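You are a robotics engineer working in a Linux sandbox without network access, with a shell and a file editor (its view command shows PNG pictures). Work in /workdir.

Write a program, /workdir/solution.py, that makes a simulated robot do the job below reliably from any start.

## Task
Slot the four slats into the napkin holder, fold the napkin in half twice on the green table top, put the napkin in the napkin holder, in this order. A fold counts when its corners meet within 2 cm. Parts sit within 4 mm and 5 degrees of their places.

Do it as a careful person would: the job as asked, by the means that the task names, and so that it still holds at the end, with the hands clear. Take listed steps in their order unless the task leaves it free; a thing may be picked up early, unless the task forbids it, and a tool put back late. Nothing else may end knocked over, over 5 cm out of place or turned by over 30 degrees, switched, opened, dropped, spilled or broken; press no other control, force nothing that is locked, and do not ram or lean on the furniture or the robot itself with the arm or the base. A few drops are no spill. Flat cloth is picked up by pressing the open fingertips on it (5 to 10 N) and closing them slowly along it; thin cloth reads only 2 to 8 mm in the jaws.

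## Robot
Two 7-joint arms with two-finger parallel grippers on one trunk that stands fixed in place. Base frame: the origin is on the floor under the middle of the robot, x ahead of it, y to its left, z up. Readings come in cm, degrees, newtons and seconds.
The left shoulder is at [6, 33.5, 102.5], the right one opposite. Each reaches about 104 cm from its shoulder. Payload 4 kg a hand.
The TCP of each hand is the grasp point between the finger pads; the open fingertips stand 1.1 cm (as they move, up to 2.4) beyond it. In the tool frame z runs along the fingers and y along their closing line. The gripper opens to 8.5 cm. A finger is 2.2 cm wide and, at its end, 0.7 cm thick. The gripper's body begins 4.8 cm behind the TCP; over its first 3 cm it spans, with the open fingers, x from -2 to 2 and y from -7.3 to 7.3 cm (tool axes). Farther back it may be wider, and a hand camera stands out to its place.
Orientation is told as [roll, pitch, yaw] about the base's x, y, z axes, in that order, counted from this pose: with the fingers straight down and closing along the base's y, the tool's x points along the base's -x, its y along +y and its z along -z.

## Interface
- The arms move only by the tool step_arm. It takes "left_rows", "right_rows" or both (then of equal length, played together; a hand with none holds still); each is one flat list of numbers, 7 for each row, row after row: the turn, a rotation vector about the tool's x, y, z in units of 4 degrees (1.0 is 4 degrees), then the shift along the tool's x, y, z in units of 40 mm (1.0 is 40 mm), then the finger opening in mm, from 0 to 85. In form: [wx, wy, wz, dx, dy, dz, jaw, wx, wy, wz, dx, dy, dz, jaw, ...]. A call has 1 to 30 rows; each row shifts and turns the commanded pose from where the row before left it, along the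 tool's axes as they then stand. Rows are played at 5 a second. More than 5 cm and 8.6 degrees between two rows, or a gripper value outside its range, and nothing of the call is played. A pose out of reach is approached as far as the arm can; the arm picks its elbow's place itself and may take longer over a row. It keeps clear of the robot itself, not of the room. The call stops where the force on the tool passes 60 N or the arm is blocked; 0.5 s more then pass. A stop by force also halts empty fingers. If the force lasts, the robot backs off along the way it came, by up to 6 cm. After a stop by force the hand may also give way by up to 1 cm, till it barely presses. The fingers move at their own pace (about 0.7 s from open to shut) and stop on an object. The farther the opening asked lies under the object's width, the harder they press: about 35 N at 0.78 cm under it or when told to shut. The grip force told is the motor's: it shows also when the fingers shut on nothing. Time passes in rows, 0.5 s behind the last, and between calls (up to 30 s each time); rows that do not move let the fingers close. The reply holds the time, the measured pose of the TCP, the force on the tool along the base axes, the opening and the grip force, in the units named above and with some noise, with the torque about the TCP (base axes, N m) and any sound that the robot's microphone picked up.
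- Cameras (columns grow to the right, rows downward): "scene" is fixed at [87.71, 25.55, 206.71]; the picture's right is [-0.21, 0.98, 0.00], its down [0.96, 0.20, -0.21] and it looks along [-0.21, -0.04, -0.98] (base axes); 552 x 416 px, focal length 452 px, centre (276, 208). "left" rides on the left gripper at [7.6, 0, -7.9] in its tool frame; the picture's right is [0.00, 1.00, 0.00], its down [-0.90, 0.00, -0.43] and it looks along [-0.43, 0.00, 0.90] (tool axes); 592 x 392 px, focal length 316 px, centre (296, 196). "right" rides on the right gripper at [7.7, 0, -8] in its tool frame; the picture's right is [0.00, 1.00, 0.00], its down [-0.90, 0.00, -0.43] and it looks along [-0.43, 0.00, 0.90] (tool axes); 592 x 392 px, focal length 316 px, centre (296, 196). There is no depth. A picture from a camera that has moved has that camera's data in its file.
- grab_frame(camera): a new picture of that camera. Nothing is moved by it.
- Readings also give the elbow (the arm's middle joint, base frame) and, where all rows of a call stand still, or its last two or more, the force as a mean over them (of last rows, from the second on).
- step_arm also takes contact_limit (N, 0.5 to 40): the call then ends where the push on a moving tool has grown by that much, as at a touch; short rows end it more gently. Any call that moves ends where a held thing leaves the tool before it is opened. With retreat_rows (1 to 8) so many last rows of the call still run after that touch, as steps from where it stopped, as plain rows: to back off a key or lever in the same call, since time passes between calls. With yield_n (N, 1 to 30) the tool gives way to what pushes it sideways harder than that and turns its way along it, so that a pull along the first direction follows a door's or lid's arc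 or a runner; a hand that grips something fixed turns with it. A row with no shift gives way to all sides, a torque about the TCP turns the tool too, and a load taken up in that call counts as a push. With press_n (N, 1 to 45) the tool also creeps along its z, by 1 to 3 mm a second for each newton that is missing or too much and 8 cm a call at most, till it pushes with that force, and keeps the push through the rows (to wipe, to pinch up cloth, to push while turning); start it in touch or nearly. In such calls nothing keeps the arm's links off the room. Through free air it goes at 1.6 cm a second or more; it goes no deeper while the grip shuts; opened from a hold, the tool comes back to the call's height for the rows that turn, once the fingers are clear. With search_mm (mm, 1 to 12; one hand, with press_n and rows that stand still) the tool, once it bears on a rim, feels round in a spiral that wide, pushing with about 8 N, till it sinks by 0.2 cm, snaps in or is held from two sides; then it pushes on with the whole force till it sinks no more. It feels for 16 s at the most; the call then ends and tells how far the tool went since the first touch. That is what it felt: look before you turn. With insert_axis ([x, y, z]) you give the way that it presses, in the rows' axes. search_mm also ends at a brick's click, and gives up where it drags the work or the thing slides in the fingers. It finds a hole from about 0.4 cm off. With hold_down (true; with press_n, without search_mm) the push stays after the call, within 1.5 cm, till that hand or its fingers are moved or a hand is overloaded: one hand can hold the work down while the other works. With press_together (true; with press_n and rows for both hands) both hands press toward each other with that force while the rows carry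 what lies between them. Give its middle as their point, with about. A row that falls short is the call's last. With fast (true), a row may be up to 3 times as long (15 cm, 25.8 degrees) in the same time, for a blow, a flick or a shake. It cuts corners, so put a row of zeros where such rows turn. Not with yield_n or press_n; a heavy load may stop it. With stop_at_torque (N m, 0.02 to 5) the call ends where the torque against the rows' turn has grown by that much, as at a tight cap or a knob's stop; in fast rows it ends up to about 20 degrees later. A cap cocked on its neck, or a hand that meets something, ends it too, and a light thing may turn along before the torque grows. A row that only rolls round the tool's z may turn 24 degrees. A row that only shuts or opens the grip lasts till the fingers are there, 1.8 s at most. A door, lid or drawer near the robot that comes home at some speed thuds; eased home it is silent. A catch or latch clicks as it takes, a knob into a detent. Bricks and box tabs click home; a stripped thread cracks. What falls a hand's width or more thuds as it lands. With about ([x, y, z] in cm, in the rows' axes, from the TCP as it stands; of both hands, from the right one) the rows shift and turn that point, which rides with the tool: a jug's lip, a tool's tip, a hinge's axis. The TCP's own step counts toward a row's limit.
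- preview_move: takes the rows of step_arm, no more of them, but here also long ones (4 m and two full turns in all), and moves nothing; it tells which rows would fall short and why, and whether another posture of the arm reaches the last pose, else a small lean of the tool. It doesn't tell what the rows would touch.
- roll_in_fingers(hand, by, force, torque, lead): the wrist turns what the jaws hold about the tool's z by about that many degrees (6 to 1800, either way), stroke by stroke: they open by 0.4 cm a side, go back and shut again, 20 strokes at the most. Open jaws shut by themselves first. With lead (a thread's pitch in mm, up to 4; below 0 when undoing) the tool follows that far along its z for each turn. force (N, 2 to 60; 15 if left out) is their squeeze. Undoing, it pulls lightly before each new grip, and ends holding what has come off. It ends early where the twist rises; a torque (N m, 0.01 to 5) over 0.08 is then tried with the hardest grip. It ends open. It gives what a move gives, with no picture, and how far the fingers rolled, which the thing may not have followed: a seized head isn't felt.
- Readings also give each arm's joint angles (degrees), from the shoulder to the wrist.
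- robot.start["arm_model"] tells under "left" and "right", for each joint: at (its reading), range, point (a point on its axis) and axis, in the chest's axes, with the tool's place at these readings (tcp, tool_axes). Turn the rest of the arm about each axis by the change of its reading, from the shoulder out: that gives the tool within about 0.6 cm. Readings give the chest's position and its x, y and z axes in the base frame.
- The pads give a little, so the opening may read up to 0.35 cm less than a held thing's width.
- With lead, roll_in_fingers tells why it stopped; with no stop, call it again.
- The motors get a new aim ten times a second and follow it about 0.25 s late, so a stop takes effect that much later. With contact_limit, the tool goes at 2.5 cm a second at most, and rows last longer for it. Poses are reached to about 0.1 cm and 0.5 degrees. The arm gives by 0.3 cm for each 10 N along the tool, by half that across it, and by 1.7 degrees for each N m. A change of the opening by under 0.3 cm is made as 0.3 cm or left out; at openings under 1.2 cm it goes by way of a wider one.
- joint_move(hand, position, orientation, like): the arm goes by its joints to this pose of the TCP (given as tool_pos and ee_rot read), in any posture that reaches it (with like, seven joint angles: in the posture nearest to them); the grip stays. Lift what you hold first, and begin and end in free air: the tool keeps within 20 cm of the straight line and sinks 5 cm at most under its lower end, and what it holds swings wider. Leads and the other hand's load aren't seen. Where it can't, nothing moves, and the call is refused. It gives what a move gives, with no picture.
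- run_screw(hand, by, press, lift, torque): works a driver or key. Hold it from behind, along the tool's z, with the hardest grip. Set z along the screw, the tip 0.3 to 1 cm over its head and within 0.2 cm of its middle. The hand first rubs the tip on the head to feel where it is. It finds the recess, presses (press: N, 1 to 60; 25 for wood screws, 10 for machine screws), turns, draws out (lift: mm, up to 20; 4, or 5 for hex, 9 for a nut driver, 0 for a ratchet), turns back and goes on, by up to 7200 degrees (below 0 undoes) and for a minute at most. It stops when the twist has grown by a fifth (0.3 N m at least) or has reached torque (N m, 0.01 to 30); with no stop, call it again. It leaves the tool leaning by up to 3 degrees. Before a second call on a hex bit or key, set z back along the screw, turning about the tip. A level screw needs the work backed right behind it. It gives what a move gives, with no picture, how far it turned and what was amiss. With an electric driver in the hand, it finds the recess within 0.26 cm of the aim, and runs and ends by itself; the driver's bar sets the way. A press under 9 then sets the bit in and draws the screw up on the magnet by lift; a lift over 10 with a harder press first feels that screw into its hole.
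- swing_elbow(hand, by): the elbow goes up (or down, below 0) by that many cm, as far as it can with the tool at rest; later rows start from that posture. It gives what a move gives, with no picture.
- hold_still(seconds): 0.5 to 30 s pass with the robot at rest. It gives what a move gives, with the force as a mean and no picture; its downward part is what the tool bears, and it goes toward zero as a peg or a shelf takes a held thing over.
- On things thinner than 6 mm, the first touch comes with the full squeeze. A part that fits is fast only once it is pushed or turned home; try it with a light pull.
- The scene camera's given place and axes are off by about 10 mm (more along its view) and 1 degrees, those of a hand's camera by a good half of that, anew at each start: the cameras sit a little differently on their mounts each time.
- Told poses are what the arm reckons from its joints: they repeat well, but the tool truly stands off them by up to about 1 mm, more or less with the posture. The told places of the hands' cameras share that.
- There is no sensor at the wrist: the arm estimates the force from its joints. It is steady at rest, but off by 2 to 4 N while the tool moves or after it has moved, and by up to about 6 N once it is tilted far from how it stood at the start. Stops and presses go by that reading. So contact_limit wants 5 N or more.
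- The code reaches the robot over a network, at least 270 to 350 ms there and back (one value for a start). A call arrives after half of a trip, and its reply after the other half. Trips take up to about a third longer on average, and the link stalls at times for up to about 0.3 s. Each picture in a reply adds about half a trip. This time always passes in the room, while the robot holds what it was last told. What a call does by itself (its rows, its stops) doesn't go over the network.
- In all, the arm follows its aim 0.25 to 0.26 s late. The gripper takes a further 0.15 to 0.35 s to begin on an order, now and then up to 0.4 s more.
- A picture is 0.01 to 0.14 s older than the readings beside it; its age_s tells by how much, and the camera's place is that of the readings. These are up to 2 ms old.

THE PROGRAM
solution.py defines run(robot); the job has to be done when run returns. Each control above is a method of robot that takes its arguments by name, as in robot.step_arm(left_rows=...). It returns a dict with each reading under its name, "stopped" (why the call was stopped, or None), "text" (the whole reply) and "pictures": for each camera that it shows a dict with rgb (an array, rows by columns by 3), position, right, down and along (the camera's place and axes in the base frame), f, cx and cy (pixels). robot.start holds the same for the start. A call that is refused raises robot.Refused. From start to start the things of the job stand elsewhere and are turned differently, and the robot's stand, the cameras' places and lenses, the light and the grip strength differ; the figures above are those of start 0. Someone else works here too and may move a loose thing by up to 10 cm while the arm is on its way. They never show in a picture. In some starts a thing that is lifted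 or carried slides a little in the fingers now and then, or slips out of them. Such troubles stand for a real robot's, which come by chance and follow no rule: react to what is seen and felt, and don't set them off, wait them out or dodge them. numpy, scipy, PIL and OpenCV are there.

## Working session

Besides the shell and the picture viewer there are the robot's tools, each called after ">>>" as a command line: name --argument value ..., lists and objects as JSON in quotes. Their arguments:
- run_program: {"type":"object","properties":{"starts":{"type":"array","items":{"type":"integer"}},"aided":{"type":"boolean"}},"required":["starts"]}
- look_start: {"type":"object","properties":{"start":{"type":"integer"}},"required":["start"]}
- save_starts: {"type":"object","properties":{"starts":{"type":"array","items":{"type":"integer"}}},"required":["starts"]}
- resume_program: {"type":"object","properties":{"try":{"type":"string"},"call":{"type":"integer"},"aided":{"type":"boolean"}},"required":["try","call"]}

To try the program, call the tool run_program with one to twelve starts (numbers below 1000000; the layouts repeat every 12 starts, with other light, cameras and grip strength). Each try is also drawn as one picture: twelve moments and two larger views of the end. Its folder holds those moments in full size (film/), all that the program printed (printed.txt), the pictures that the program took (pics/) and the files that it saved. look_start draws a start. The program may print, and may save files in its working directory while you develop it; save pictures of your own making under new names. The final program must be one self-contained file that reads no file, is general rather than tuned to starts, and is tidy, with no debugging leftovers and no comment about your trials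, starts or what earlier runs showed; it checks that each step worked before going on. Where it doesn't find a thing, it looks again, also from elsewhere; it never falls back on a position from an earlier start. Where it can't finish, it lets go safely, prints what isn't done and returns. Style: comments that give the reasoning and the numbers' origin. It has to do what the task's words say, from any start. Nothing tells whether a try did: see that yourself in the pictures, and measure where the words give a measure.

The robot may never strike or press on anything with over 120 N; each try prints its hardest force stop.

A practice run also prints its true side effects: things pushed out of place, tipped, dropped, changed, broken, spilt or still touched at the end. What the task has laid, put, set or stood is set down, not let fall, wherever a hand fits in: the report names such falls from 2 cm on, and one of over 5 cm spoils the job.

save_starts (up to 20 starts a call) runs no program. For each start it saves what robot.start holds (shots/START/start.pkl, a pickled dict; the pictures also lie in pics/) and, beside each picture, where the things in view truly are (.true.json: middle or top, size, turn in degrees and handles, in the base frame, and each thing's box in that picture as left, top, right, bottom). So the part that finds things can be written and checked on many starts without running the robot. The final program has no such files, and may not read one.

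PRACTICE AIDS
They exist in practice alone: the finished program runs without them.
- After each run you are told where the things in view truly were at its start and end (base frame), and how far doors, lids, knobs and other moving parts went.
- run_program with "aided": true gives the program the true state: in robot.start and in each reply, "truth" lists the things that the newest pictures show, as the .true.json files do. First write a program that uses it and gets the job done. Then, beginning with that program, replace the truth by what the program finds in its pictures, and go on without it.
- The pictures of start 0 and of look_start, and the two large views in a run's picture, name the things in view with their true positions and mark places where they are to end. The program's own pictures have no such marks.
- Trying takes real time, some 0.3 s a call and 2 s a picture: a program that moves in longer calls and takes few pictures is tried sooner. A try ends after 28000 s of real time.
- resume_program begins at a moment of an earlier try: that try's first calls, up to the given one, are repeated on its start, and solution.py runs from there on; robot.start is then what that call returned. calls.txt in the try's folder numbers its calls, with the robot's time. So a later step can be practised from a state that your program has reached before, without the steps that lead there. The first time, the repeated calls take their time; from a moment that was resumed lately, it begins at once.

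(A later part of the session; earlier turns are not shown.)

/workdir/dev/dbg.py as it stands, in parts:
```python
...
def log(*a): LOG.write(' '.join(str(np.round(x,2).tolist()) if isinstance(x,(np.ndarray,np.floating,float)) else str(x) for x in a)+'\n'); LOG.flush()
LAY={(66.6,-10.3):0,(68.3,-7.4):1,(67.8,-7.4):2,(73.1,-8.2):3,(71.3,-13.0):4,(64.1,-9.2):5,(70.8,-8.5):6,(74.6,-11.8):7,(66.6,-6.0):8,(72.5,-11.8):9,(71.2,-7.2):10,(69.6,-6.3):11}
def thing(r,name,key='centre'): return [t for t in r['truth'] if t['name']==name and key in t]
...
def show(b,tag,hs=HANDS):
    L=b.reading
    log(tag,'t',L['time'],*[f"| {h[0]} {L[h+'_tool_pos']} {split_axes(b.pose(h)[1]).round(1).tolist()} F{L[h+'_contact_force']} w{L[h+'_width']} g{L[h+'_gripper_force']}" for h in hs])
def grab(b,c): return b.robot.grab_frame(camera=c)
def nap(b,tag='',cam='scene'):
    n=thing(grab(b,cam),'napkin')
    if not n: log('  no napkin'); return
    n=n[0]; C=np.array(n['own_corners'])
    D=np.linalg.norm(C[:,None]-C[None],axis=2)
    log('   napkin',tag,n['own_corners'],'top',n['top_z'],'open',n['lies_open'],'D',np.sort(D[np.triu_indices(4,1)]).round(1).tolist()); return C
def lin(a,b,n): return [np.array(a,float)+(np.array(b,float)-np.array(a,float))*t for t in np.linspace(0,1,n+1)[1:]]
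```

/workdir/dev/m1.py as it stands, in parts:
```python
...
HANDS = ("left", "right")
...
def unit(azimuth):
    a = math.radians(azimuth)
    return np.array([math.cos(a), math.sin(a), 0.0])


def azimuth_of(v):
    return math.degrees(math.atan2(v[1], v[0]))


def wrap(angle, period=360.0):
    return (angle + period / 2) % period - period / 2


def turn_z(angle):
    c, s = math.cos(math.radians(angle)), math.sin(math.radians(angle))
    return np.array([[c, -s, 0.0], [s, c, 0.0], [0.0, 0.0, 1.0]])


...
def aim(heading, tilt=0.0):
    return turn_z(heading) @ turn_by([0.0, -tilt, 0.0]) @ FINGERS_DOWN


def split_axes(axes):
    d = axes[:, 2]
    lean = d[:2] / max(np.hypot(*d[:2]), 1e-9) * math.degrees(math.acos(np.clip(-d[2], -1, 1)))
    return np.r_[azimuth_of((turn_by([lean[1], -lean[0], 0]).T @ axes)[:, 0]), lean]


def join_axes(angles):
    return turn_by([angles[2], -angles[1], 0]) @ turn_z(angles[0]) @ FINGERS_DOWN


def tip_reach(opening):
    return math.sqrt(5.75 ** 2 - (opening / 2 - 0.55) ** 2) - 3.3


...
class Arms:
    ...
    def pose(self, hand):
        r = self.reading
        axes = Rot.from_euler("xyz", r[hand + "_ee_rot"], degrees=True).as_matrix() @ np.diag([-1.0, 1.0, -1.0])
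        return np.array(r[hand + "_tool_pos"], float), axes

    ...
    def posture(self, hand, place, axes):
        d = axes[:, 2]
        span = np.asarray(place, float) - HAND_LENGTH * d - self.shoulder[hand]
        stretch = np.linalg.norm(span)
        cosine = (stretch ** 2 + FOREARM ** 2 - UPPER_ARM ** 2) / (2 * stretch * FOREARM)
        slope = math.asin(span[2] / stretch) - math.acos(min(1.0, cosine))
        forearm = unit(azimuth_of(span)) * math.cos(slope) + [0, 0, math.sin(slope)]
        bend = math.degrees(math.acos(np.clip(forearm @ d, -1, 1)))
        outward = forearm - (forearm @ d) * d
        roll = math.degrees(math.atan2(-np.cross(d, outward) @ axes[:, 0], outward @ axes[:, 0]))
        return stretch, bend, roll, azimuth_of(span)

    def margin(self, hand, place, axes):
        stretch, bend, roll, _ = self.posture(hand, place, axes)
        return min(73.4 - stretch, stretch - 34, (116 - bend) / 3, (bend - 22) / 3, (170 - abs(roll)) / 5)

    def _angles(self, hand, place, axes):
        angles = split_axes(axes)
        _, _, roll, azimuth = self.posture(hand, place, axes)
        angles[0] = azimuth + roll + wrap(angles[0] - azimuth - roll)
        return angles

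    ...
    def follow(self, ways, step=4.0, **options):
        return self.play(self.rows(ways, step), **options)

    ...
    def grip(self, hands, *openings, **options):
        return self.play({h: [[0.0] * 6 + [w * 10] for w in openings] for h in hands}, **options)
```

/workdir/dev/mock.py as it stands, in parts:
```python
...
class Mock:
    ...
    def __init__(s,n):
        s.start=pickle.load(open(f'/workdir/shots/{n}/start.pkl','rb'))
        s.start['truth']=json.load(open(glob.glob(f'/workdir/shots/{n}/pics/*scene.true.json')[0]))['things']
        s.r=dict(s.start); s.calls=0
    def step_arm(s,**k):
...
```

View /workdir/z.png

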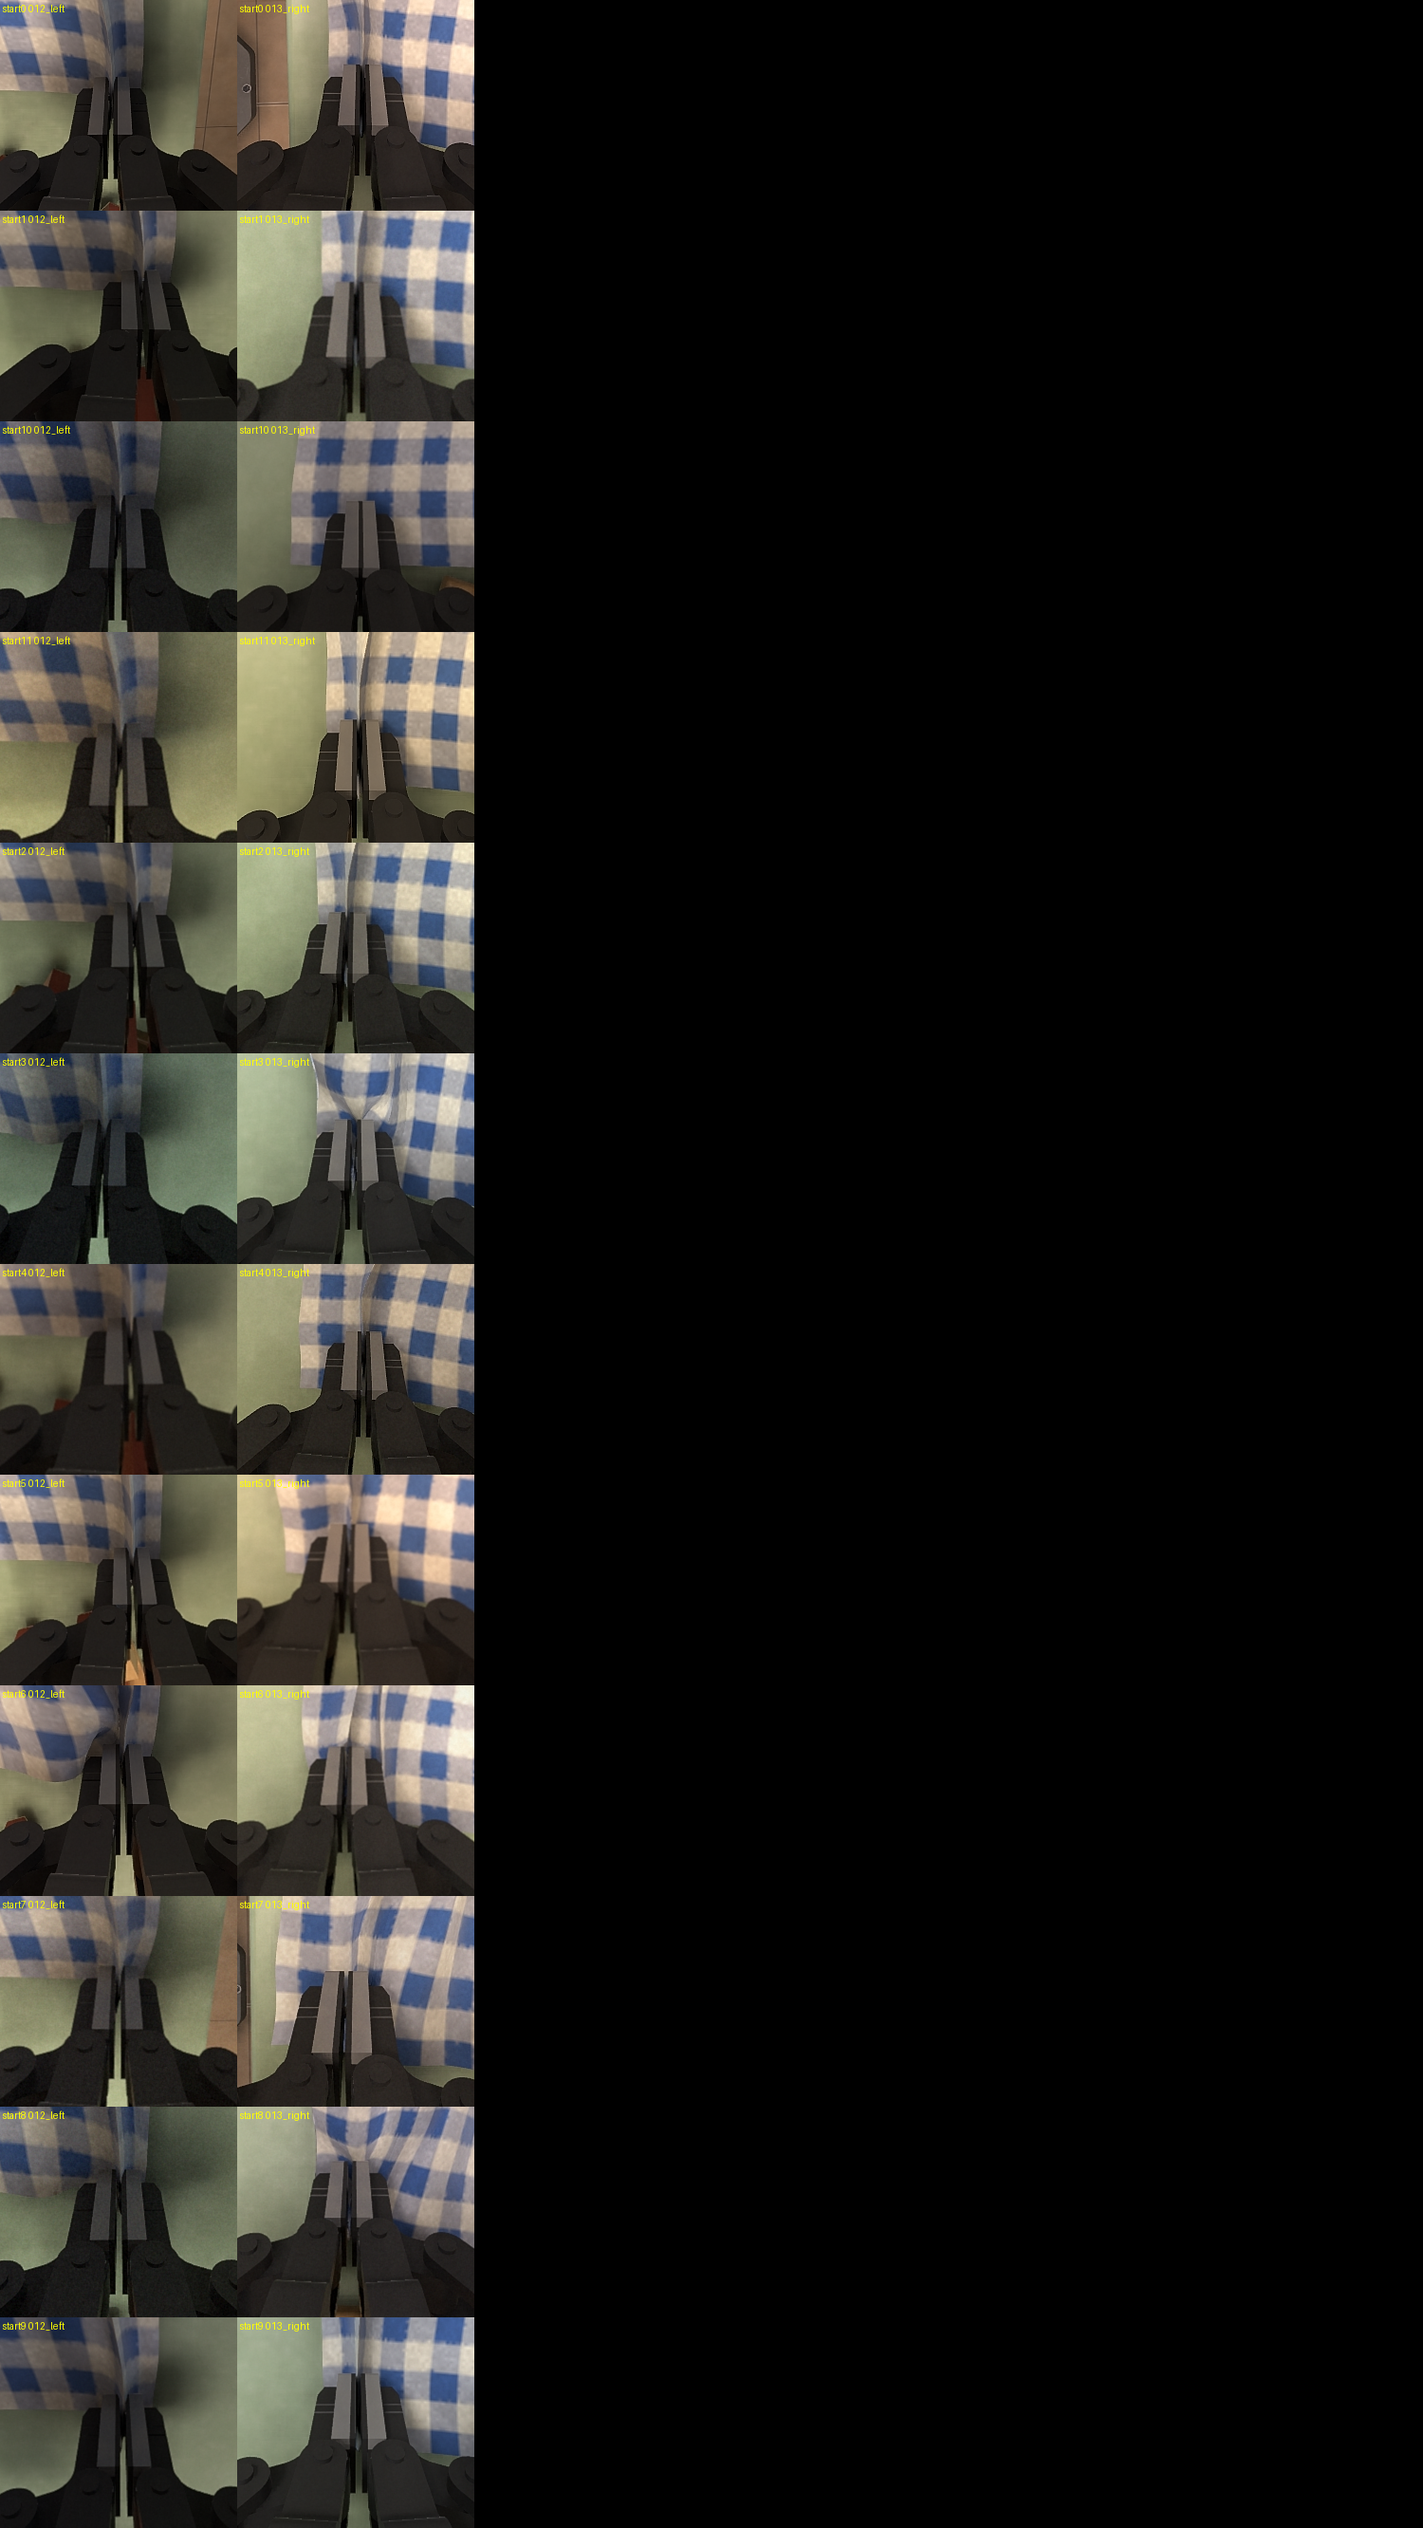

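```bash
cd /workdir && cat > dev/c4.py <<'E'
UP=np.array([0,0,1.0]); TABLE=74.0
def nrm(v): v=np.array(v,float); v[2]=0; return v/np.linalg.norm(v)
def tip_pose(tip,axes,jaw=0.0):
    "tip: xy of fingertips' middle, z of their lowest edge"
    drop=1.1*abs(axes[2,0])+(jaw/2+.7)*abs(axes[2,1])
    return np.asarray(tip,float)+UP*drop-axes[:,2]*tip_reach(jaw),axes
def easy(b,h,tip,head,least=0,jaw=0.0,want=1.5):
    d=nrm(np.asarray(tip)-b.shoulder[h]); best=None
    for t in np.arange(least,62,1.0):
        p=tip_pose(tip,join_axes([head,t*d[0],t*d[1]]),jaw); m=b.margin(h,*p)
        if m>=want: return (*p,jaw)
        if best is None or m>best[0]: best=m,(*p,jaw)
    return best[1]
def go(b,ways,step=4):
    t=b.reading['time']; ok=b.follow(ways,step)
    log('   margins',[round(float(min(b.margin(h,*w[:2]) for w in ways[h])),1) for h in ways],'n',max(map(len,ways.values())),'lean',[round(max(np.hypot(*split_axes(w[1])[1:]) for w in ways[h])) for h in ways],'dt',round(b.reading['time']-t,1))
def upright(b,h,g,head,W):
    for t in range(0,50,2):
        for s in (1,-1):
            R=aim(head,s*t)
            if min(b.margin(h,*tip_pose(g+UP*z,R,W)) for z in (0,3))>.4: return R
    return aim(head)
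def pinch(b,G,H,W,F=8):
    R={h:upright(b,h,G[h],H[h],W) for h in G}
    go(b,{h:[easy(b,h,G[h]+UP*8,H[h],0,W),(*tip_pose(G[h]+UP*2,R[h],W),W)] for h in G},3)
    b.follow({h:[(*tip_pose(G[h]+UP*.25,R[h],W),W)] for h in G},1)
    b.grip(G,*[W]*5,press_n=F); show(b,'pressed',G)
    b.grip(G,*np.linspace(W,0,int(W/.6)+1)[1:],0,0,press_n=F); show(b,'closed',G)
    p={h:b.pose(h) for h in G}
    b.follow({h:[(p[h][0]+[0,0,1.2],p[h][1])] for h in G},.4)
def rect(c,size,yaw):
    a,d=unit(yaw)*size[0]/2,unit(yaw+90)*size[1]/2; c=np.array(c,float)
    return np.array([c+a+d,c-a+d,c-a-d,c+a-d])[:,:2]
def gap(P,Q):
    best=-1e9
    for X in (P,Q):
        for i in (0,1):
            n=X[i+1]-X[i]; n=n/np.linalg.norm(n)
            best=max(best,(P@n).min()-(Q@n).max(),(Q@n).min()-(P@n).max())
    return best
def obstacles(truth): return [rect(t['centre'],t['size'],t['yaw']) for t in truth if 'centre' in t and t['name'] in('napkin holder','side slat','slotted block')]
def free_place(obs,size,want):
    best=None
    for x in np.arange(want[0],want[0]+10,.5):
        for y in np.arange(want[1]-8,want[1]+8,.5):
            g=min(gap(rect([x,y,0],size,0),o) for o in obs)
            s=min(g,2.0)-.1*(x-want[0])-.03*abs(y-want[1])
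            if best is None or s>best[0]: best=s,x,y,g
    log('place',best); return np.array([best[1],best[2],74.1])
E
cat > dev/e10.py <<'E'
def fold_under(b,A,B,u,H,W,e,s,rel,over,bulge,tag,mid,u1,least,full=32.3):
    "mid: where the middle of the free edges shall lie, u1: inward there"
    v=nrm(A-B); A=A.copy();B=B.copy();A[2]=B[2]=74.1
    G={'left':A+u*e-v*s,'right':B+u*e+v*s}
    if least['right']:
        pinch(b,{'right':G['right']},H,W); grab(b,'right')
        go(b,{'right':[easy(b,'right',G['right']+UP*1.2,H['right'],least['right'])]})
        pinch(b,{'left':G['left']},H,W); grab(b,'left')
    else: pinch(b,G,H,W); grab(b,'left');grab(b,'right')
    L=full-e-W/2; span=np.linalg.norm(G['left']-G['right'])-.3; c=(G['left']+G['right'])/2
    turn=wrap(azimuth_of(u1)-azimuth_of(u)); SG={'left':.5,'right':-.5}
    def ways(keys): return {h:[easy(b,h,k[:3]+turn_z(k[3])@v*span*SG[h],H[h]+k[3],least[h]) for k in keys] for h in HANDS}
    half=full/2; top=L-half-over
    k0=[*(c+UP*1.2),0];k1=[*(c+u*3+UP*L*.6),0];k2=[*(mid-u1*4+UP*(L+2)),turn];k3=[*(mid+u1*(half+over+1)+UP*top),turn]
    go(b,ways(lin(k0,k1,9)+lin(k1,k2,9))); nap(b,tag+'hang','left')
    go(b,ways(lin(k2,k3,22)))
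    C=nap(b,tag+'half','left'); grab(b,'right')
    v1=turn_z(turn)@v; u=u1
    low=C[np.argsort(C@u)[:2]]; low=low[np.argsort(-(low@v1))]
    if tag=='f2':
        low=C[np.argsort(C[:,2])[:2]].mean(0); low=np.array([low+v1*np.linalg.norm(A-B),low])
    T={'left':low[0]+u*(e+W/2-.3)-v1*s,'right':low[1]+u*(e+W/2-.3)+v1*s}
    if rel=='up': T={h:T[h]-u*(W-1.5) for h in T}
    P={}
    for h in HANDS:
        p0=np.array(k3[:3])+v1*span*SG[h]; p1=T[h].copy(); p1[2]=74.1+(.4 if tag=='f1' else .7)
        P[h]=[easy(b,h,p0+(p1-p0)*t+(UP-u)*.707*bulge*4*t*(1-t),H[h]+turn,least[h]) for t in np.linspace(0,1,17)[1:]]
    go(b,P); show(b,'down'); nap(b,tag+'down','left'); grab(b,'right')
    pp={h:b.pose(h) for h in HANDS}
    if rel=='up':
        b.grip(HANDS,1.5)
        b.follow({h:[(pp[h][0]-pp[h][1][:,2]*3,pp[h][1]),(pp[h][0]-pp[h][1][:,2]*12,pp[h][1],5)] for h in HANDS},1)
    elif rel=='sweep':
        b.grip(HANDS,1.5)
        b.follow({h:[(pp[h][0]-u*1.2,pp[h][1],3.5),(pp[h][0]-u*4,pp[h][1],4),(pp[h][0]-u*8,pp[h][1],4),(pp[h][0]-u*8+[0,0,3],pp[h][1],5),(pp[h][0]-pp[h][1][:,2]*12,pp[h][1],5)] for h in HANDS},1.2)
    elif rel=='slide':
        b.grip(HANDS,1.3)
        b.follow({h:[(pp[h][0]-u*7+[0,0,.2],pp[h][1]),(pp[h][0]-u*8+[0,0,3],pp[h][1]),(pp[h][0]-pp[h][1][:,2]*12,pp[h][1],5)] for h in HANDS},1.0)
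    C=nap(b,tag,'left'); grab(b,'right'); return C
def run(robot):
    b=Arms(robot)
    Hd=thing(robot.start,'napkin holder')[0]
    L=LAY[tuple(Hd['centre'][:2])]
    W,ee,rel,over,bulge={0:(4.5,1.0,'up',2,1.5),1:(4.5,1.0,'sweep',2,1.5),2:(4.5,1.0,'slide',2,1.5),3:(4.2,1.0,'up',1,0),4:(4.2,1.0,'sweep',1,0),5:(4.2,1.0,'slide',1,0),
       6:(4.5,1.0,'up',3,2.5),7:(4.5,1.0,'sweep',3,2.5),8:(4.5,1.0,'slide',3,2.5),9:(4,1.2,'up',2,0),10:(4,1.2,'sweep',2,0),11:(4,1.2,'slide',2,0)}[L]
    log('variant',L,W,ee,rel,over,bulge)
    C=np.array(thing(robot.start,'napkin')[0]['own_corners']); c=C.mean(0)
    def corner(sx,sy): return C[np.argmax((C-c)@[sx,sy,0])]
    A,B=corner(-1,1),corner(-1,-1); v=nrm(A-B); u=np.cross(v,UP); phi=azimuth_of(v)
    obs=obstacles(robot.start['truth']); X=np.array([1.,0,0]); Y=np.array([0,1.,0])
    p=free_place(obs,[19,32.6],[62.5,24])
    b.follow({'left':[([50,45,98],aim(-90,0))],'right':[([50,5,98],aim(90,10))]})
    C1=fold_under(b,A,B,u,{'left':phi-180,'right':phi},W,W/2+ee,1.4,rel,over,bulge,'f1',p-X*9.5,X,{'left':0,'right':0})
    if 'mock' in robot.start: C1=np.array([p+[-9.5,16,0]]*2+[p+[-9.5,-16,0]]*2)
    near=C1[np.argsort(C1@v)]
    B2=near[:2].mean(0); far=near[2:].mean(0); u2=nrm(far-B2); v2=np.cross(u2,UP); A2=B2+v2*15.6; phi=azimuth_of(v2)
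    b.follow({'left':[(A2+[-4,20,20],aim(phi,8))],'right':[(B2+[-4,-6,16],aim(phi+180,0))]})
    fold_under(b,A2,B2,u2,{'left':phi,'right':phi+180},W,W/2+ee,1.6,rel,over,bulge,'f2',(A2+B2)/2*[1,1,0]+u2*5+UP*74.1,u2,{'left':0,'right':24})
E
sed -i "s/s.r=dict(s.start); s.calls=0/s.start['mock']=1; s.r=dict(s.start); s.calls=0/; s/\[:12\])/[:14])/" dev/mock.py
cat dev/m1.py dev/dbg.py dev/c4.py dev/e10.py > solution.py; for s in 0 1 4 10; do python3 dev/mock.py $s; grep "place\|margins" /tmp/mock/log.txt | cut -c1-100 | tr '\n' ';' | tr -s ' '; echo; done
```

```text
0 ok 33 calls 112 s ['[6.0, 7.0]', '[6.6, 2.7]', '[5.7, 1.5]', '[5.0, 1.5]', '[6.1]', '[2.0]', '[7.2]', '[1.7, 1.6]', '[1.6, 4.3]', '[10.1, 4.0]']
place (np.float64(2.0), np.float64(62.5), np.float64(24.0), np.float64(2.3284826407501527)); margins [6.0, 7.0] n 2 lean [0, 0] dt 2.5; margins [6.6, 2.7] n 18 lean [0, 0] dt 4.5; margins [5.7, 1.5] n 22 lean [0, 15] dt 5.3; margins [5.0, 1.5] n 16 lean [0, 12] dt 4.1; margins [6.1] n 2 lean [0] dt 2.3; margins [2.0] n 1 lean [46] dt 12.0; margins [7.2] n 2 lean [0] dt 2.7; margins [1.7, 1.6] n 18 lean [4, 49] dt 25.8; margins [1.6, 4.3] n 22 lean [3, 24] dt 5.3; margins [10.1, 4.0] n 16 lean [0, 24] dt 4.1;
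1 ok 33 calls 116 s ['[9.5, 0.6]', '[10.1, 1.5]', '[5.6, 1.6]', '[6.4, 1.5]', '[5.4]', '[1.7]', '[7.6]', '[1.6, 1.5]', '[1.7, 3.5]', '[7.1, 1.5]']
place (np.float64(1.97), np.float64(62.5), np.float64(25.0), np.float64(2.168647033164662)); margins [9.5, 0.6] n 2 lean [0, 5] dt 2.9; margins [10.1, 1.5] n 18 lean [0, 12] dt 4.5; margins [5.6, 1.6] n 22 lean [0, 16] dt 5.3; margins [6.4, 1.5] n 16 lean [0, 15] dt 4.1; margins [5.4] n 2 lean [0] dt 2.3; margins [1.7] n 1 lean [46] dt 12.0; margins [7.6] n 2 lean [0] dt 2.7; margins [1.6, 1.5] n 18 lean [4, 50] dt 25.8; margins [1.7, 3.5] n 22 lean [2, 24] dt 5.3; margins [7.1, 1.5] n 16 lean [0, 27] dt 4.1;
4 ok 32 calls 106 s ['[8.4, 1.6]', '[9.0, 1.5]', '[6.4, 1.5]', '[7.1, 1.5]', '[6.4]', '[1.6]', '[7.0]', '[1.7, 1.6]', '[1.6, 5.3]', '[7.2, 4.5]']
place (np.float64(1.985), np.float64(62.5), np.float64(23.5), np.float64(2.3184635034820786)); margins [8.4, 1.6] n 2 lean [0, 0] dt 2.7; margins [9.0, 1.5] n 18 lean [0, 8] dt 4.5; margins [6.4, 1.5] n 22 lean [0, 13] dt 5.3; margins [7.1, 1.5] n 16 lean [0, 12] dt 4.1; margins [6.4] n 2 lean [0] dt 2.3; margins [1.6] n 1 lean [45] dt 12.0; margins [7.0] n 2 lean [0] dt 2.7; margins [1.7, 1.6] n 18 lean [5, 50] dt 15.9; margins [1.6, 5.3] n 22 lean [3, 24] dt 5.3; margins [7.2, 4.5] n 16 lean [0, 24] dt 4.1;
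10 ok 33 calls 115 s ['[8.6, 3.5]', '[9.1, 1.5]', '[5.4, 1.5]', '[6.1, 1.6]', '[4.5]', '[1.9]', '[8.0]', '[1.6, 1.5]', '[1.5, 2.2]', '[8.1, 2.5]']
place (np.float64(1.925), np.float64(62.5), np.float64(26.5), np.float64(2.2791178719587872)); margins [8.6, 3.5] n 2 lean [0, 0] dt 2.7; margins [9.1, 1.5] n 18 lean [0, 5] dt 4.5; margins [5.4, 1.5] n 22 lean [0, 17] dt 5.3; margins [6.1, 1.6] n 16 lean [0, 16] dt 4.1; margins [4.5] n 2 lean [0] dt 2.3; margins [1.9] n 1 lean [47] dt 12.0; margins [8.0] n 2 lean [0] dt 2.7; margins [1.6, 1.5] n 18 lean [3, 49] dt 25.8; margins [1.5, 2.2] n 22 lean [1, 24] dt 5.3; margins [8.1, 2.5] n 16 lean [0, 24] dt 4.1;
```

```bash
cd /workdir && python3 - <<'E'
s=open('dev/m1.py').read()
s=s.replace("""        return stretch, bend, roll, azimuth_of(span)
""","""        across = unit(azimuth_of(span) + 90)
        twist = math.degrees(math.atan2(across @ d, np.cross(across, forearm) @ d))
        return stretch, bend, twist, roll, azimuth_of(span)
""").replace("""        stretch, bend, roll, _ = self.posture(hand, place, axes)
        return min(73.4 - stretch, stretch - 34, (116 - bend) / 3, (bend - 22) / 3, (170 - abs(roll)) / 5)""","""        stretch, bend, twist, roll, _ = self.posture(hand, place, axes)
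        return min(73.4 - stretch, stretch - 34, (116 - bend) / 3, (bend - 18) / 3, (100 - abs(twist)) / 8,
                   (170 - abs(roll)) / 5)""").replace("_, _, roll, azimuth = self.posture","*_, roll, azimuth = self.posture")
open('dev/m1.py','w').write(s)
s=open('dev/c4.py').read()
s=s.replace("""    for t in np.arange(least,62,1.0):
        p=tip_pose(tip,join_axes([head,t*d[0],t*d[1]]),jaw);""","""    for t in sorted(np.arange(-30,62,1.0),key=abs):
        p=tip_pose(tip,join_axes([head,least+t*d[0],t*d[1]]),jaw);""")
open('dev/c4.py','w').write(s)
E
cat dev/m1.py dev/dbg.py dev/c4.py dev/e10.py > solution.py; for s in 0 1 4 10; do python3 dev/mock.py $s >/dev/null; grep "margins" /tmp/mock/log.txt | cut -c11-100 | tr '\n' ';' | tr -s ' '; echo; done;  python3 dev/mock.py 2 3 5 6 7 8 9 11 | cut -c1-150
```

```text
 [7.3, 7.0] n 2 lean [0, 0] dt 2.5; [7.9, 2.7] n 18 lean [0, 0] dt 4.5; [5.7, 1.5] n 22 lean [0, 15] dt 5.3; [6.3, 1.5] n 16 lean [0, 12] dt 4.1; [6.1] n 2 lean [0] dt 2.3; [6.1] n 1 lean [24] dt 1.5; [7.2] n 2 lean [0] dt 2.7; [1.7, 6.8] n 18 lean [4, 24] dt 4.5; [1.6, 1.6] n 22 lean [3, 29] dt 5.3; [11.2, 1.6] n 16 lean [0, 28] dt 4.1;
 [10.8, 0.6] n 2 lean [0, 5] dt 2.9; [10.2, 1.5] n 18 lean [0, 12] dt 4.5; [5.6, 1.6] n 22 lean [0, 16] dt 5.3; [6.4, 1.5] n 16 lean [0, 15] dt 4.1; [5.4] n 2 lean [0] dt 2.3; [6.6] n 1 lean [24] dt 1.5; [7.6] n 2 lean [0] dt 2.7; [1.6, 7.2] n 18 lean [4, 24] dt 4.5; [1.7, 1.5] n 22 lean [2, 29] dt 5.3; [7.1, 1.5] n 16 lean [0, 35] dt 4.1;
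 [9.7, 1.6] n 2 lean [0, 0] dt 2.7; [10.3, 1.5] n 18 lean [0, 8] dt 4.5; [6.4, 1.5] n 22 lean [0, 13] dt 5.3; [7.1, 1.5] n 16 lean [0, 12] dt 4.1; [6.4] n 2 lean [0] dt 2.3; [5.9] n 1 lean [24] dt 1.5; [7.0] n 2 lean [0] dt 2.7; [1.7, 6.6] n 18 lean [5, 24] dt 4.5; [1.6, 1.6] n 22 lean [3, 27] dt 5.3; [7.2, 1.5] n 16 lean [0, 28] dt 4.1;
 [9.9, 3.5] n 2 lean [0, 0] dt 2.7; [10.5, 1.5] n 18 lean [0, 5] dt 4.5; [5.4, 1.5] n 22 lean [0, 17] dt 5.3; [6.1, 1.6] n 16 lean [0, 16] dt 4.1; [4.5] n 2 lean [0] dt 2.3; [7.2] n 1 lean [24] dt 1.5; [8.0] n 2 lean [0] dt 2.7; [1.6, 7.9] n 18 lean [3, 24] dt 4.5; [1.5, 1.5] n 22 lean [1, 32] dt 5.3; [8.1, 1.5] n 16 lean [0, 31] dt 4.1;
2 ok 29 calls 85 s ['[11.6, 0.5]', '[8.6, 1.5]', '[5.7, 1.5]', '[6.3, 1.5]', '[6.1]', '[6.1]', '[7.2]', '[1.7, 6.8]', '[1.6, 1.6]', '[5.4, 1.6]']
3 ok 29 calls 80 s ['[8.4, 4.8]', '[9.0, 1.6]', '[6.1, 1.5]', '[7.2, 1.6]', '[4.5]', '[7.1]', '[8.0]', '[1.6, 7.8]', '[1.6, 1.5]', '[10.8, 1.5]']
5 ok 29 calls 84 s ['[8.4, 4.8]', '[9.0, 1.5]', '[6.4, 1.5]', '[7.2, 1.6]', '[6.2]', '[6.1]', '[7.2]', '[1.5, 6.8]', '[1.6, 1.5]', '[10.8, 1.5]']
6 ok 29 calls 80 s ['[8.5, 4.7]', '[9.1, 1.5]', '[4.8, 1.5]', '[6.3, 1.5]', '[5.8]', '[6.4]', '[7.4]', '[1.6, 7.0]', '[1.6, 1.6]', '[11.0, 1.5]']
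7 ok 29 calls 84 s ['[7.4, 6.1]', '[8.0, 1.9]', '[4.9, 1.5]', '[6.3, 1.6]', '[6.1]', '[6.1]', '[7.2]', '[1.7, 6.8]', '[1.7, 1.5]', '[11.4, 1.5]']
8 ok 29 calls 85 s ['[9.9, 1.5]', '[10.5, 1.6]', '[4.8, 1.5]', '[5.9, 1.5]', '[5.8]', '[6.3]', '[7.4]', '[1.6, 7.0]', '[1.6, 1.6]', '[7.2, 1.6]']
9 ok 29 calls 79 s ['[8.5, 4.7]', '[9.1, 1.5]', '[5.6, 1.5]', '[6.7, 1.5]', '[6.1]', '[6.1]', '[7.2]', '[1.5, 6.8]', '[1.7, 1.6]', '[11.0, 1.5]']
11 ok 29 calls 84 s ['[8.5, 4.7]', '[9.1, 1.5]', '[5.5, 1.6]', '[6.4, 1.6]', '[5.5]', '[6.5]', '[7.5]', '[1.7, 7.2]', '[1.6, 1.5]', '[11.0, 1.5]']
```

>>> run_program --starts '[0,1,2,3,4,5,7,8,9]' --aided true

```text
start 0: the program ran to its end; ended at 105 s after 47 calls; force stops 0; side effects: nh napkin on the floor; picture: runs/010_start0/film.png
truly, at the start (base frame, cm): napkin holder middle [66.6, -10.3, 76.1], turned -163.0 degrees; side slat middle [60.1, 56.7, 76.6], turned -126.0 degrees; side slat middle [62.8, 54.7, 76.6], turned -126.0 degrees; side slat middle [65.6, 52.7, 76.6], turned -126.0 degrees; side slat middle [68.3, 50.7, 76.6], turned -126.0 degrees; napkin middle [67.0, 25.1, 74.0], its own corners [[51.0, 42.4, 74.1], [50.0, 10.1, 74.1], [82.2, 8.5, 74.1], [83.2, 40.8, 74.1]], 100% lying open; green table top top [79.8, 25.0, 74.0], turned -90.0 degrees; napkin holder top [66.6, -10.3, 75.0], turned -163.0 degrees; slotted block middle [64.2, 53.7, 74.9], turned -126.0 degrees
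truly, at the end (base frame, cm): napkin holder middle [66.6, -10.3, 76.1], turned -163.0 degrees; side slat middle [60.1, 56.7, 76.6], turned -126.0 degrees; side slat middle [62.8, 54.7, 76.6], turned -126.0 degrees; side slat middle [65.6, 52.7, 76.6], turned -126.0 degrees; side slat middle [68.3, 50.7, 76.6], turned -126.0 degrees; green table top top [79.8, 25.0, 74.0], turned -90.0 degrees; napkin holder top [66.6, -10.3, 75.0], turned -163.0 degrees; slotted block middle [64.2, 53.7, 74.9], turned -126.0 degrees

start 1: the program ran to its end; ended at 97 s after 47 calls; force stops 0; side effects: nh napkin on the floor; picture: runs/010_start1/film.png
truly, at the start (base frame, cm): napkin holder middle [68.3, -7.4, 76.1], turned 18.0 degrees; side slat middle [57.0, 60.3, 76.6], turned -104.0 degrees; side slat middle [60.3, 59.5, 76.6], turned -104.0 degrees; side slat middle [63.6, 58.7, 76.6], turned -104.0 degrees; side slat middle [66.9, 57.9, 76.6], turned -104.0 degrees; napkin middle [74.6, 28.8, 74.0], its own corners [[58.4, 45.9, 74.1], [57.7, 13.6, 74.1], [90.0, 12.3, 74.1], [90.6, 44.6, 74.1]], 100% lying open; green table top top [79.8, 30.0, 74.0], turned -90.0 degrees; napkin holder top [68.3, -7.4, 75.0], turned 18.0 degrees; slotted block middle [62.0, 59.1, 74.9], turned -104.0 degrees
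truly, at the end (base frame, cm): napkin holder middle [68.3, -7.4, 76.1], turned 18.0 degrees; side slat middle [57.0, 60.3, 76.6], turned -104.0 degrees; side slat middle [60.3, 59.5, 76.6], turned -104.0 degrees; side slat middle [63.6, 58.7, 76.6], turned -104.0 degrees; side slat middle [66.9, 57.9, 76.6], turned -104.0 degrees; green table top top [79.8, 30.0, 74.0], turned -90.0 degrees; napkin holder top [68.3, -7.4, 75.0], turned 18.0 degrees; slotted block middle [62.0, 59.1, 74.9], turned -104.0 degrees

start 2: the program ran to its end; ended at 115 s after 47 calls; force stops 0; side effects: nh napkin on the floor; picture: runs/010_start2/film.png
truly, at the start (base frame, cm): napkin holder middle [67.8, -7.4, 76.1], turned 89.0 degrees; side slat middle [63.6, 58.1, 76.6], turned -122.0 degrees; side slat middle [66.5, 56.3, 76.6], turned -122.0 degrees; side slat middle [69.4, 54.5, 76.6], turned -122.0 degrees; side slat middle [72.3, 52.7, 76.6], turned -122.0 degrees; napkin middle [76.3, 25.7, 74.0], its own corners [[60.6, 43.4, 74.1], [58.9, 11.1, 74.1], [91.1, 8.8, 74.1], [92.9, 41.1, 74.1]], 100% lying open; green table top top [79.8, 25.0, 74.0], turned -90.0 degrees; napkin holder top [67.8, -7.4, 75.0], turned 89.0 degrees; slotted block middle [68.0, 55.4, 74.9], turned -122.0 degrees
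truly, at the end (base frame, cm): napkin holder middle [67.8, -7.4, 76.1], turned 89.0 degrees; side slat middle [63.6, 58.1, 76.6], turned -122.0 degrees; side slat middle [66.5, 56.3, 76.6], turned -122.0 degrees; side slat middle [69.4, 54.5, 76.6], turned -122.0 degrees; side slat middle [72.3, 52.7, 76.6], turned -122.0 degrees; green table top top [79.8, 25.0, 74.0], turned -90.0 degrees; napkin holder top [67.8, -7.4, 75.0], turned 89.0 degrees; slotted block middle [68.0, 55.4, 74.9], turned -122.0 degrees

start 3: the program ran to its end; ended at 106 s after 47 calls; force stops 0; side effects: none; picture: runs/010_start3/film.png
truly, at the start (base frame, cm): napkin holder middle [73.1, -8.2, 76.1], turned 153.0 degrees; side slat middle [64.3, 61.3, 76.6], turned -123.0 degrees; side slat middle [67.1, 59.5, 76.6], turned -123.0 degrees; side slat middle [70.0, 57.6, 76.6], turned -123.0 degrees; side slat middle [72.9, 55.8, 76.6], turned -123.0 degrees; napkin middle [70.3, 25.0, 74.0], its own corners [[53.8, 41.9, 74.1], [53.6, 9.5, 74.1], [85.9, 8.7, 74.1], [86.1, 41.0, 74.1]], 100% lying open; green table top top [79.8, 25.0, 74.0], turned -90.0 degrees; napkin holder top [73.1, -8.2, 75.0], turned 153.0 degrees
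truly, at the end (base frame, cm): napkin holder middle [73.1, -8.2, 76.1], turned 153.0 degrees; side slat middle [64.3, 61.3, 76.6], turned -123.0 degrees; side slat middle [67.1, 59.5, 76.6], turned -123.0 degrees; side slat middle [70.0, 57.6, 76.6], turned -123.0 degrees; side slat middle [72.9, 55.8, 76.6], turned -123.0 degrees; napkin middle [57.4, 18.6, 75.4], its own corners [[59.7, 10.8, 74.3], [57.2, 15.4, 75.2], [51.5, 16.3, 74.7], [50.6, 8.5, 74.1]], 20% lying open; green table top top [79.8, 25.0, 74.0], turned -90.0 degrees; napkin holder top [73.1, -8.2, 75.0], turned 153.0 degrees

start 4: the program ran to its end; ended at 104 s after 47 calls; force stops 0; side effects: none; picture: runs/010_start4/film.png
truly, at the start (base frame, cm): napkin holder middle [71.3, -13.0, 76.1], turned -146.0 degrees; side slat middle [58.3, 53.5, 76.6], turned -100.0 degrees; side slat middle [61.7, 52.9, 76.6], turned -100.0 degrees; side slat middle [65.0, 52.3, 76.6], turned -100.0 degrees; side slat middle [68.4, 51.7, 76.6], turned -100.0 degrees; napkin middle [74.4, 24.7, 74.0], its own corners [[56.8, 40.4, 74.1], [58.9, 8.2, 74.1], [91.1, 9.6, 74.1], [89.1, 41.8, 74.1]], 100% lying open; green table top top [79.8, 25.0, 74.0], turned -90.0 degrees; napkin holder top [71.3, -13.0, 75.0], turned -146.0 degrees; slotted block middle [63.3, 52.6, 74.9], turned -100.0 degrees
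truly, at the end (base frame, cm): napkin holder middle [71.3, -13.0, 76.1], turned -146.0 degrees; side slat middle [58.3, 53.5, 76.6], turned -100.0 degrees; side slat middle [61.7, 52.9, 76.6], turned -100.0 degrees; side slat middle [65.0, 52.3, 76.6], turned -100.0 degrees; side slat middle [68.4, 51.7, 76.6], turned -100.0 degrees; napkin middle [59.7, 12.8, 75.3], its own corners [[57.8, 11.4, 74.1], [58.4, 14.3, 76.5], [54.4, 7.3, 74.2], [61.3, 11.8, 74.0]], 27% lying open; green table top top [79.8, 25.0, 74.0], turned -90.0 degrees; napkin holder top [71.3, -13.0, 75.0], turned -146.0 degrees; slotted block middle [63.3, 52.6, 74.9], turned -100.0 degrees

start 5: the program ran to its end; ended at 104 s after 47 calls; force stops 0; side effects: none; picture: runs/010_start5/film.png
truly, at the start (base frame, cm): napkin holder middle [64.1, -9.2, 76.1], turned 2.0 degrees; side slat middle [57.2, 52.8, 76.6], turned -73.0 degrees; side slat middle [60.4, 53.8, 76.6], turned -73.0 degrees; side slat middle [63.7, 54.8, 76.6], turned -73.0 degrees; side slat middle [66.9, 55.8, 76.6], turned -73.0 degrees; napkin middle [70.3, 24.9, 74.0], its own corners [[53.8, 41.9, 74.1], [53.6, 9.5, 74.1], [85.9, 8.6, 74.1], [86.2, 41.0, 74.1]], 100% lying open; green table top top [79.8, 25.0, 74.0], turned -90.0 degrees; napkin holder top [64.1, -9.2, 75.0], turned 2.0 degrees; slotted block middle [62.1, 54.3, 74.9], turned -73.0 degrees
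truly, at the end (base frame, cm): napkin holder middle [64.1, -9.2, 76.1], turned 2.0 degrees; side slat middle [57.2, 52.8, 76.6], turned -73.0 degrees; side slat middle [60.4, 53.8, 76.6], turned -73.0 degrees; side slat middle [63.7, 54.8, 76.6], turned -73.0 degrees; side slat middle [66.9, 55.8, 76.6], turned -73.0 degrees; napkin middle [58.9, 10.7, 75.5], its own corners [[52.4, 9.0, 74.4], [56.5, 14.3, 75.2], [49.3, 13.4, 74.1], [59.6, 9.3, 74.1]], 25% lying open; green table top top [79.8, 25.0, 74.0], turned -90.0 degrees; napkin holder top [64.1, -9.2, 75.0], turned 2.0 degrees; slotted block middle [62.1, 54.3, 74.9], turned -73.0 degrees

start 7: the program ran to its end; ended at 99 s after 47 calls; force stops 0; side effects: none; picture: runs/010_start7/film.png
truly, at the start (base frame, cm): napkin holder middle [74.6, -11.8, 76.1], turned 75.0 degrees; side slat middle [63.4, 54.5, 76.6], turned -97.0 degrees; side slat middle [66.8, 54.1, 76.6], turned -97.0 degrees; side slat middle [70.2, 53.7, 76.6], turned -97.0 degrees; side slat middle [73.6, 53.3, 76.6], turned -97.0 degrees; napkin middle [67.2, 26.1, 74.0], its own corners [[51.0, 43.2, 74.1], [50.3, 11.0, 74.1], [82.6, 9.6, 74.1], [83.3, 42.0, 74.1]], 100% lying open; green table top top [79.8, 25.0, 74.0], turned -90.0 degrees; napkin holder top [74.6, -11.8, 75.0], turned 75.0 degrees; slotted block middle [68.5, 53.9, 74.9], turned -97.0 degrees
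truly, at the end (base frame, cm): napkin holder middle [74.6, -11.8, 76.1], turned 75.0 degrees; side slat middle [63.4, 54.5, 76.6], turned -97.0 degrees; side slat middle [66.8, 54.1, 76.6], turned -97.0 degrees; side slat middle [70.2, 53.7, 76.6], turned -97.0 degrees; side slat middle [73.6, 53.3, 76.6], turned -97.0 degrees; napkin middle [60.4, 9.9, 75.3], its own corners [[59.8, 3.5, 74.2], [59.9, 12.2, 74.4], [55.5, 2.7, 74.2], [61.9, 9.1, 74.1]], 28% lying open; green table top top [79.8, 25.0, 74.0], turned -90.0 degrees; napkin holder top [74.6, -11.8, 75.0], turned 75.0 degrees; slotted block middle [68.5, 53.9, 74.9], turned -97.0 degrees

start 8: the program ran to its end; ended at 109 s after 47 calls; force stops 0; side effects: none; picture: runs/010_start8/film.png
truly, at the start (base frame, cm): napkin holder middle [66.6, -6.0, 76.1], turned -89.0 degrees; side slat middle [64.2, 56.6, 76.6], turned -113.0 degrees; side slat middle [67.4, 55.3, 76.6], turned -113.0 degrees; side slat middle [70.5, 54.0, 76.6], turned -113.0 degrees; side slat middle [73.6, 52.7, 76.6], turned -113.0 degrees; napkin middle [74.4, 24.7, 74.0], its own corners [[57.2, 40.8, 74.1], [58.5, 8.6, 74.1], [90.8, 9.2, 74.1], [89.5, 41.5, 74.1]], 100% lying open; green table top top [79.8, 25.0, 74.0], turned -90.0 degrees; napkin holder top [66.6, -6.0, 75.0], turned -89.0 degrees; slotted block middle [68.9, 54.7, 74.9], turned -113.0 degrees
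truly, at the end (base frame, cm): napkin holder middle [70.4, -13.7, 76.1], turned -91.0 degrees; side slat middle [64.2, 56.6, 76.6], turned -113.0 degrees; side slat middle [67.4, 55.3, 76.6], turned -113.0 degrees; side slat middle [70.5, 54.0, 76.6], turned -113.0 degrees; side slat middle [73.6, 52.7, 76.6], turned -113.0 degrees; napkin middle [62.0, 15.1, 75.1], its own corners [[48.3, 16.1, 73.8], [54.5, 11.1, 74.1], [62.6, 14.4, 74.2], [57.2, 4.5, 74.1]], 29% lying open; green table top top [79.8, 25.0, 74.0], turned -90.0 degrees; napkin holder top [70.4, -13.7, 75.0], turned -91.0 degrees; slotted block middle [68.9, 54.7, 74.9], turned -113.0 degrees

start 9: the program ran to its end; ended at 97 s after 47 calls; force stops 0; side effects: none; picture: runs/010_start9/film.png
truly, at the start (base frame, cm): napkin holder middle [72.5, -11.8, 76.1], turned -162.0 degrees; side slat middle [57.8, 57.2, 76.6], turned -74.0 degrees; side slat middle [61.1, 58.1, 76.6], turned -74.0 degrees; side slat middle [64.4, 59.1, 76.6], turned -74.0 degrees; side slat middle [67.6, 60.0, 76.6], turned -74.0 degrees; napkin middle [70.3, 25.0, 74.0], its own corners [[53.8, 41.9, 74.1], [53.6, 9.5, 74.1], [85.9, 8.7, 74.1], [86.1, 41.0, 74.1]], 100% lying open; green table top top [79.8, 25.0, 74.0], turned -90.0 degrees; napkin holder top [72.5, -11.8, 75.0], turned -162.0 degrees; slotted block middle [62.7, 58.6, 74.9], turned -74.0 degrees
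truly, at the end (base frame, cm): napkin holder middle [72.5, -11.8, 76.1], turned -162.0 degrees; side slat middle [57.8, 57.2, 76.6], turned -74.0 degrees; side slat middle [61.1, 58.1, 76.6], turned -74.0 degrees; side slat middle [64.4, 59.1, 76.6], turned -74.0 degrees; side slat middle [67.6, 60.0, 76.6], turned -74.0 degrees; napkin middle [55.0, 16.4, 75.3], its own corners [[55.8, 10.8, 74.1], [54.9, 11.9, 74.5], [47.4, 11.9, 74.4], [50.9, 4.5, 74.1]], 21% lying open; green table top top [79.8, 25.0, 74.0], turned -90.0 degrees; napkin holder top [72.5, -11.8, 75.0], turned -162.0 degrees
```

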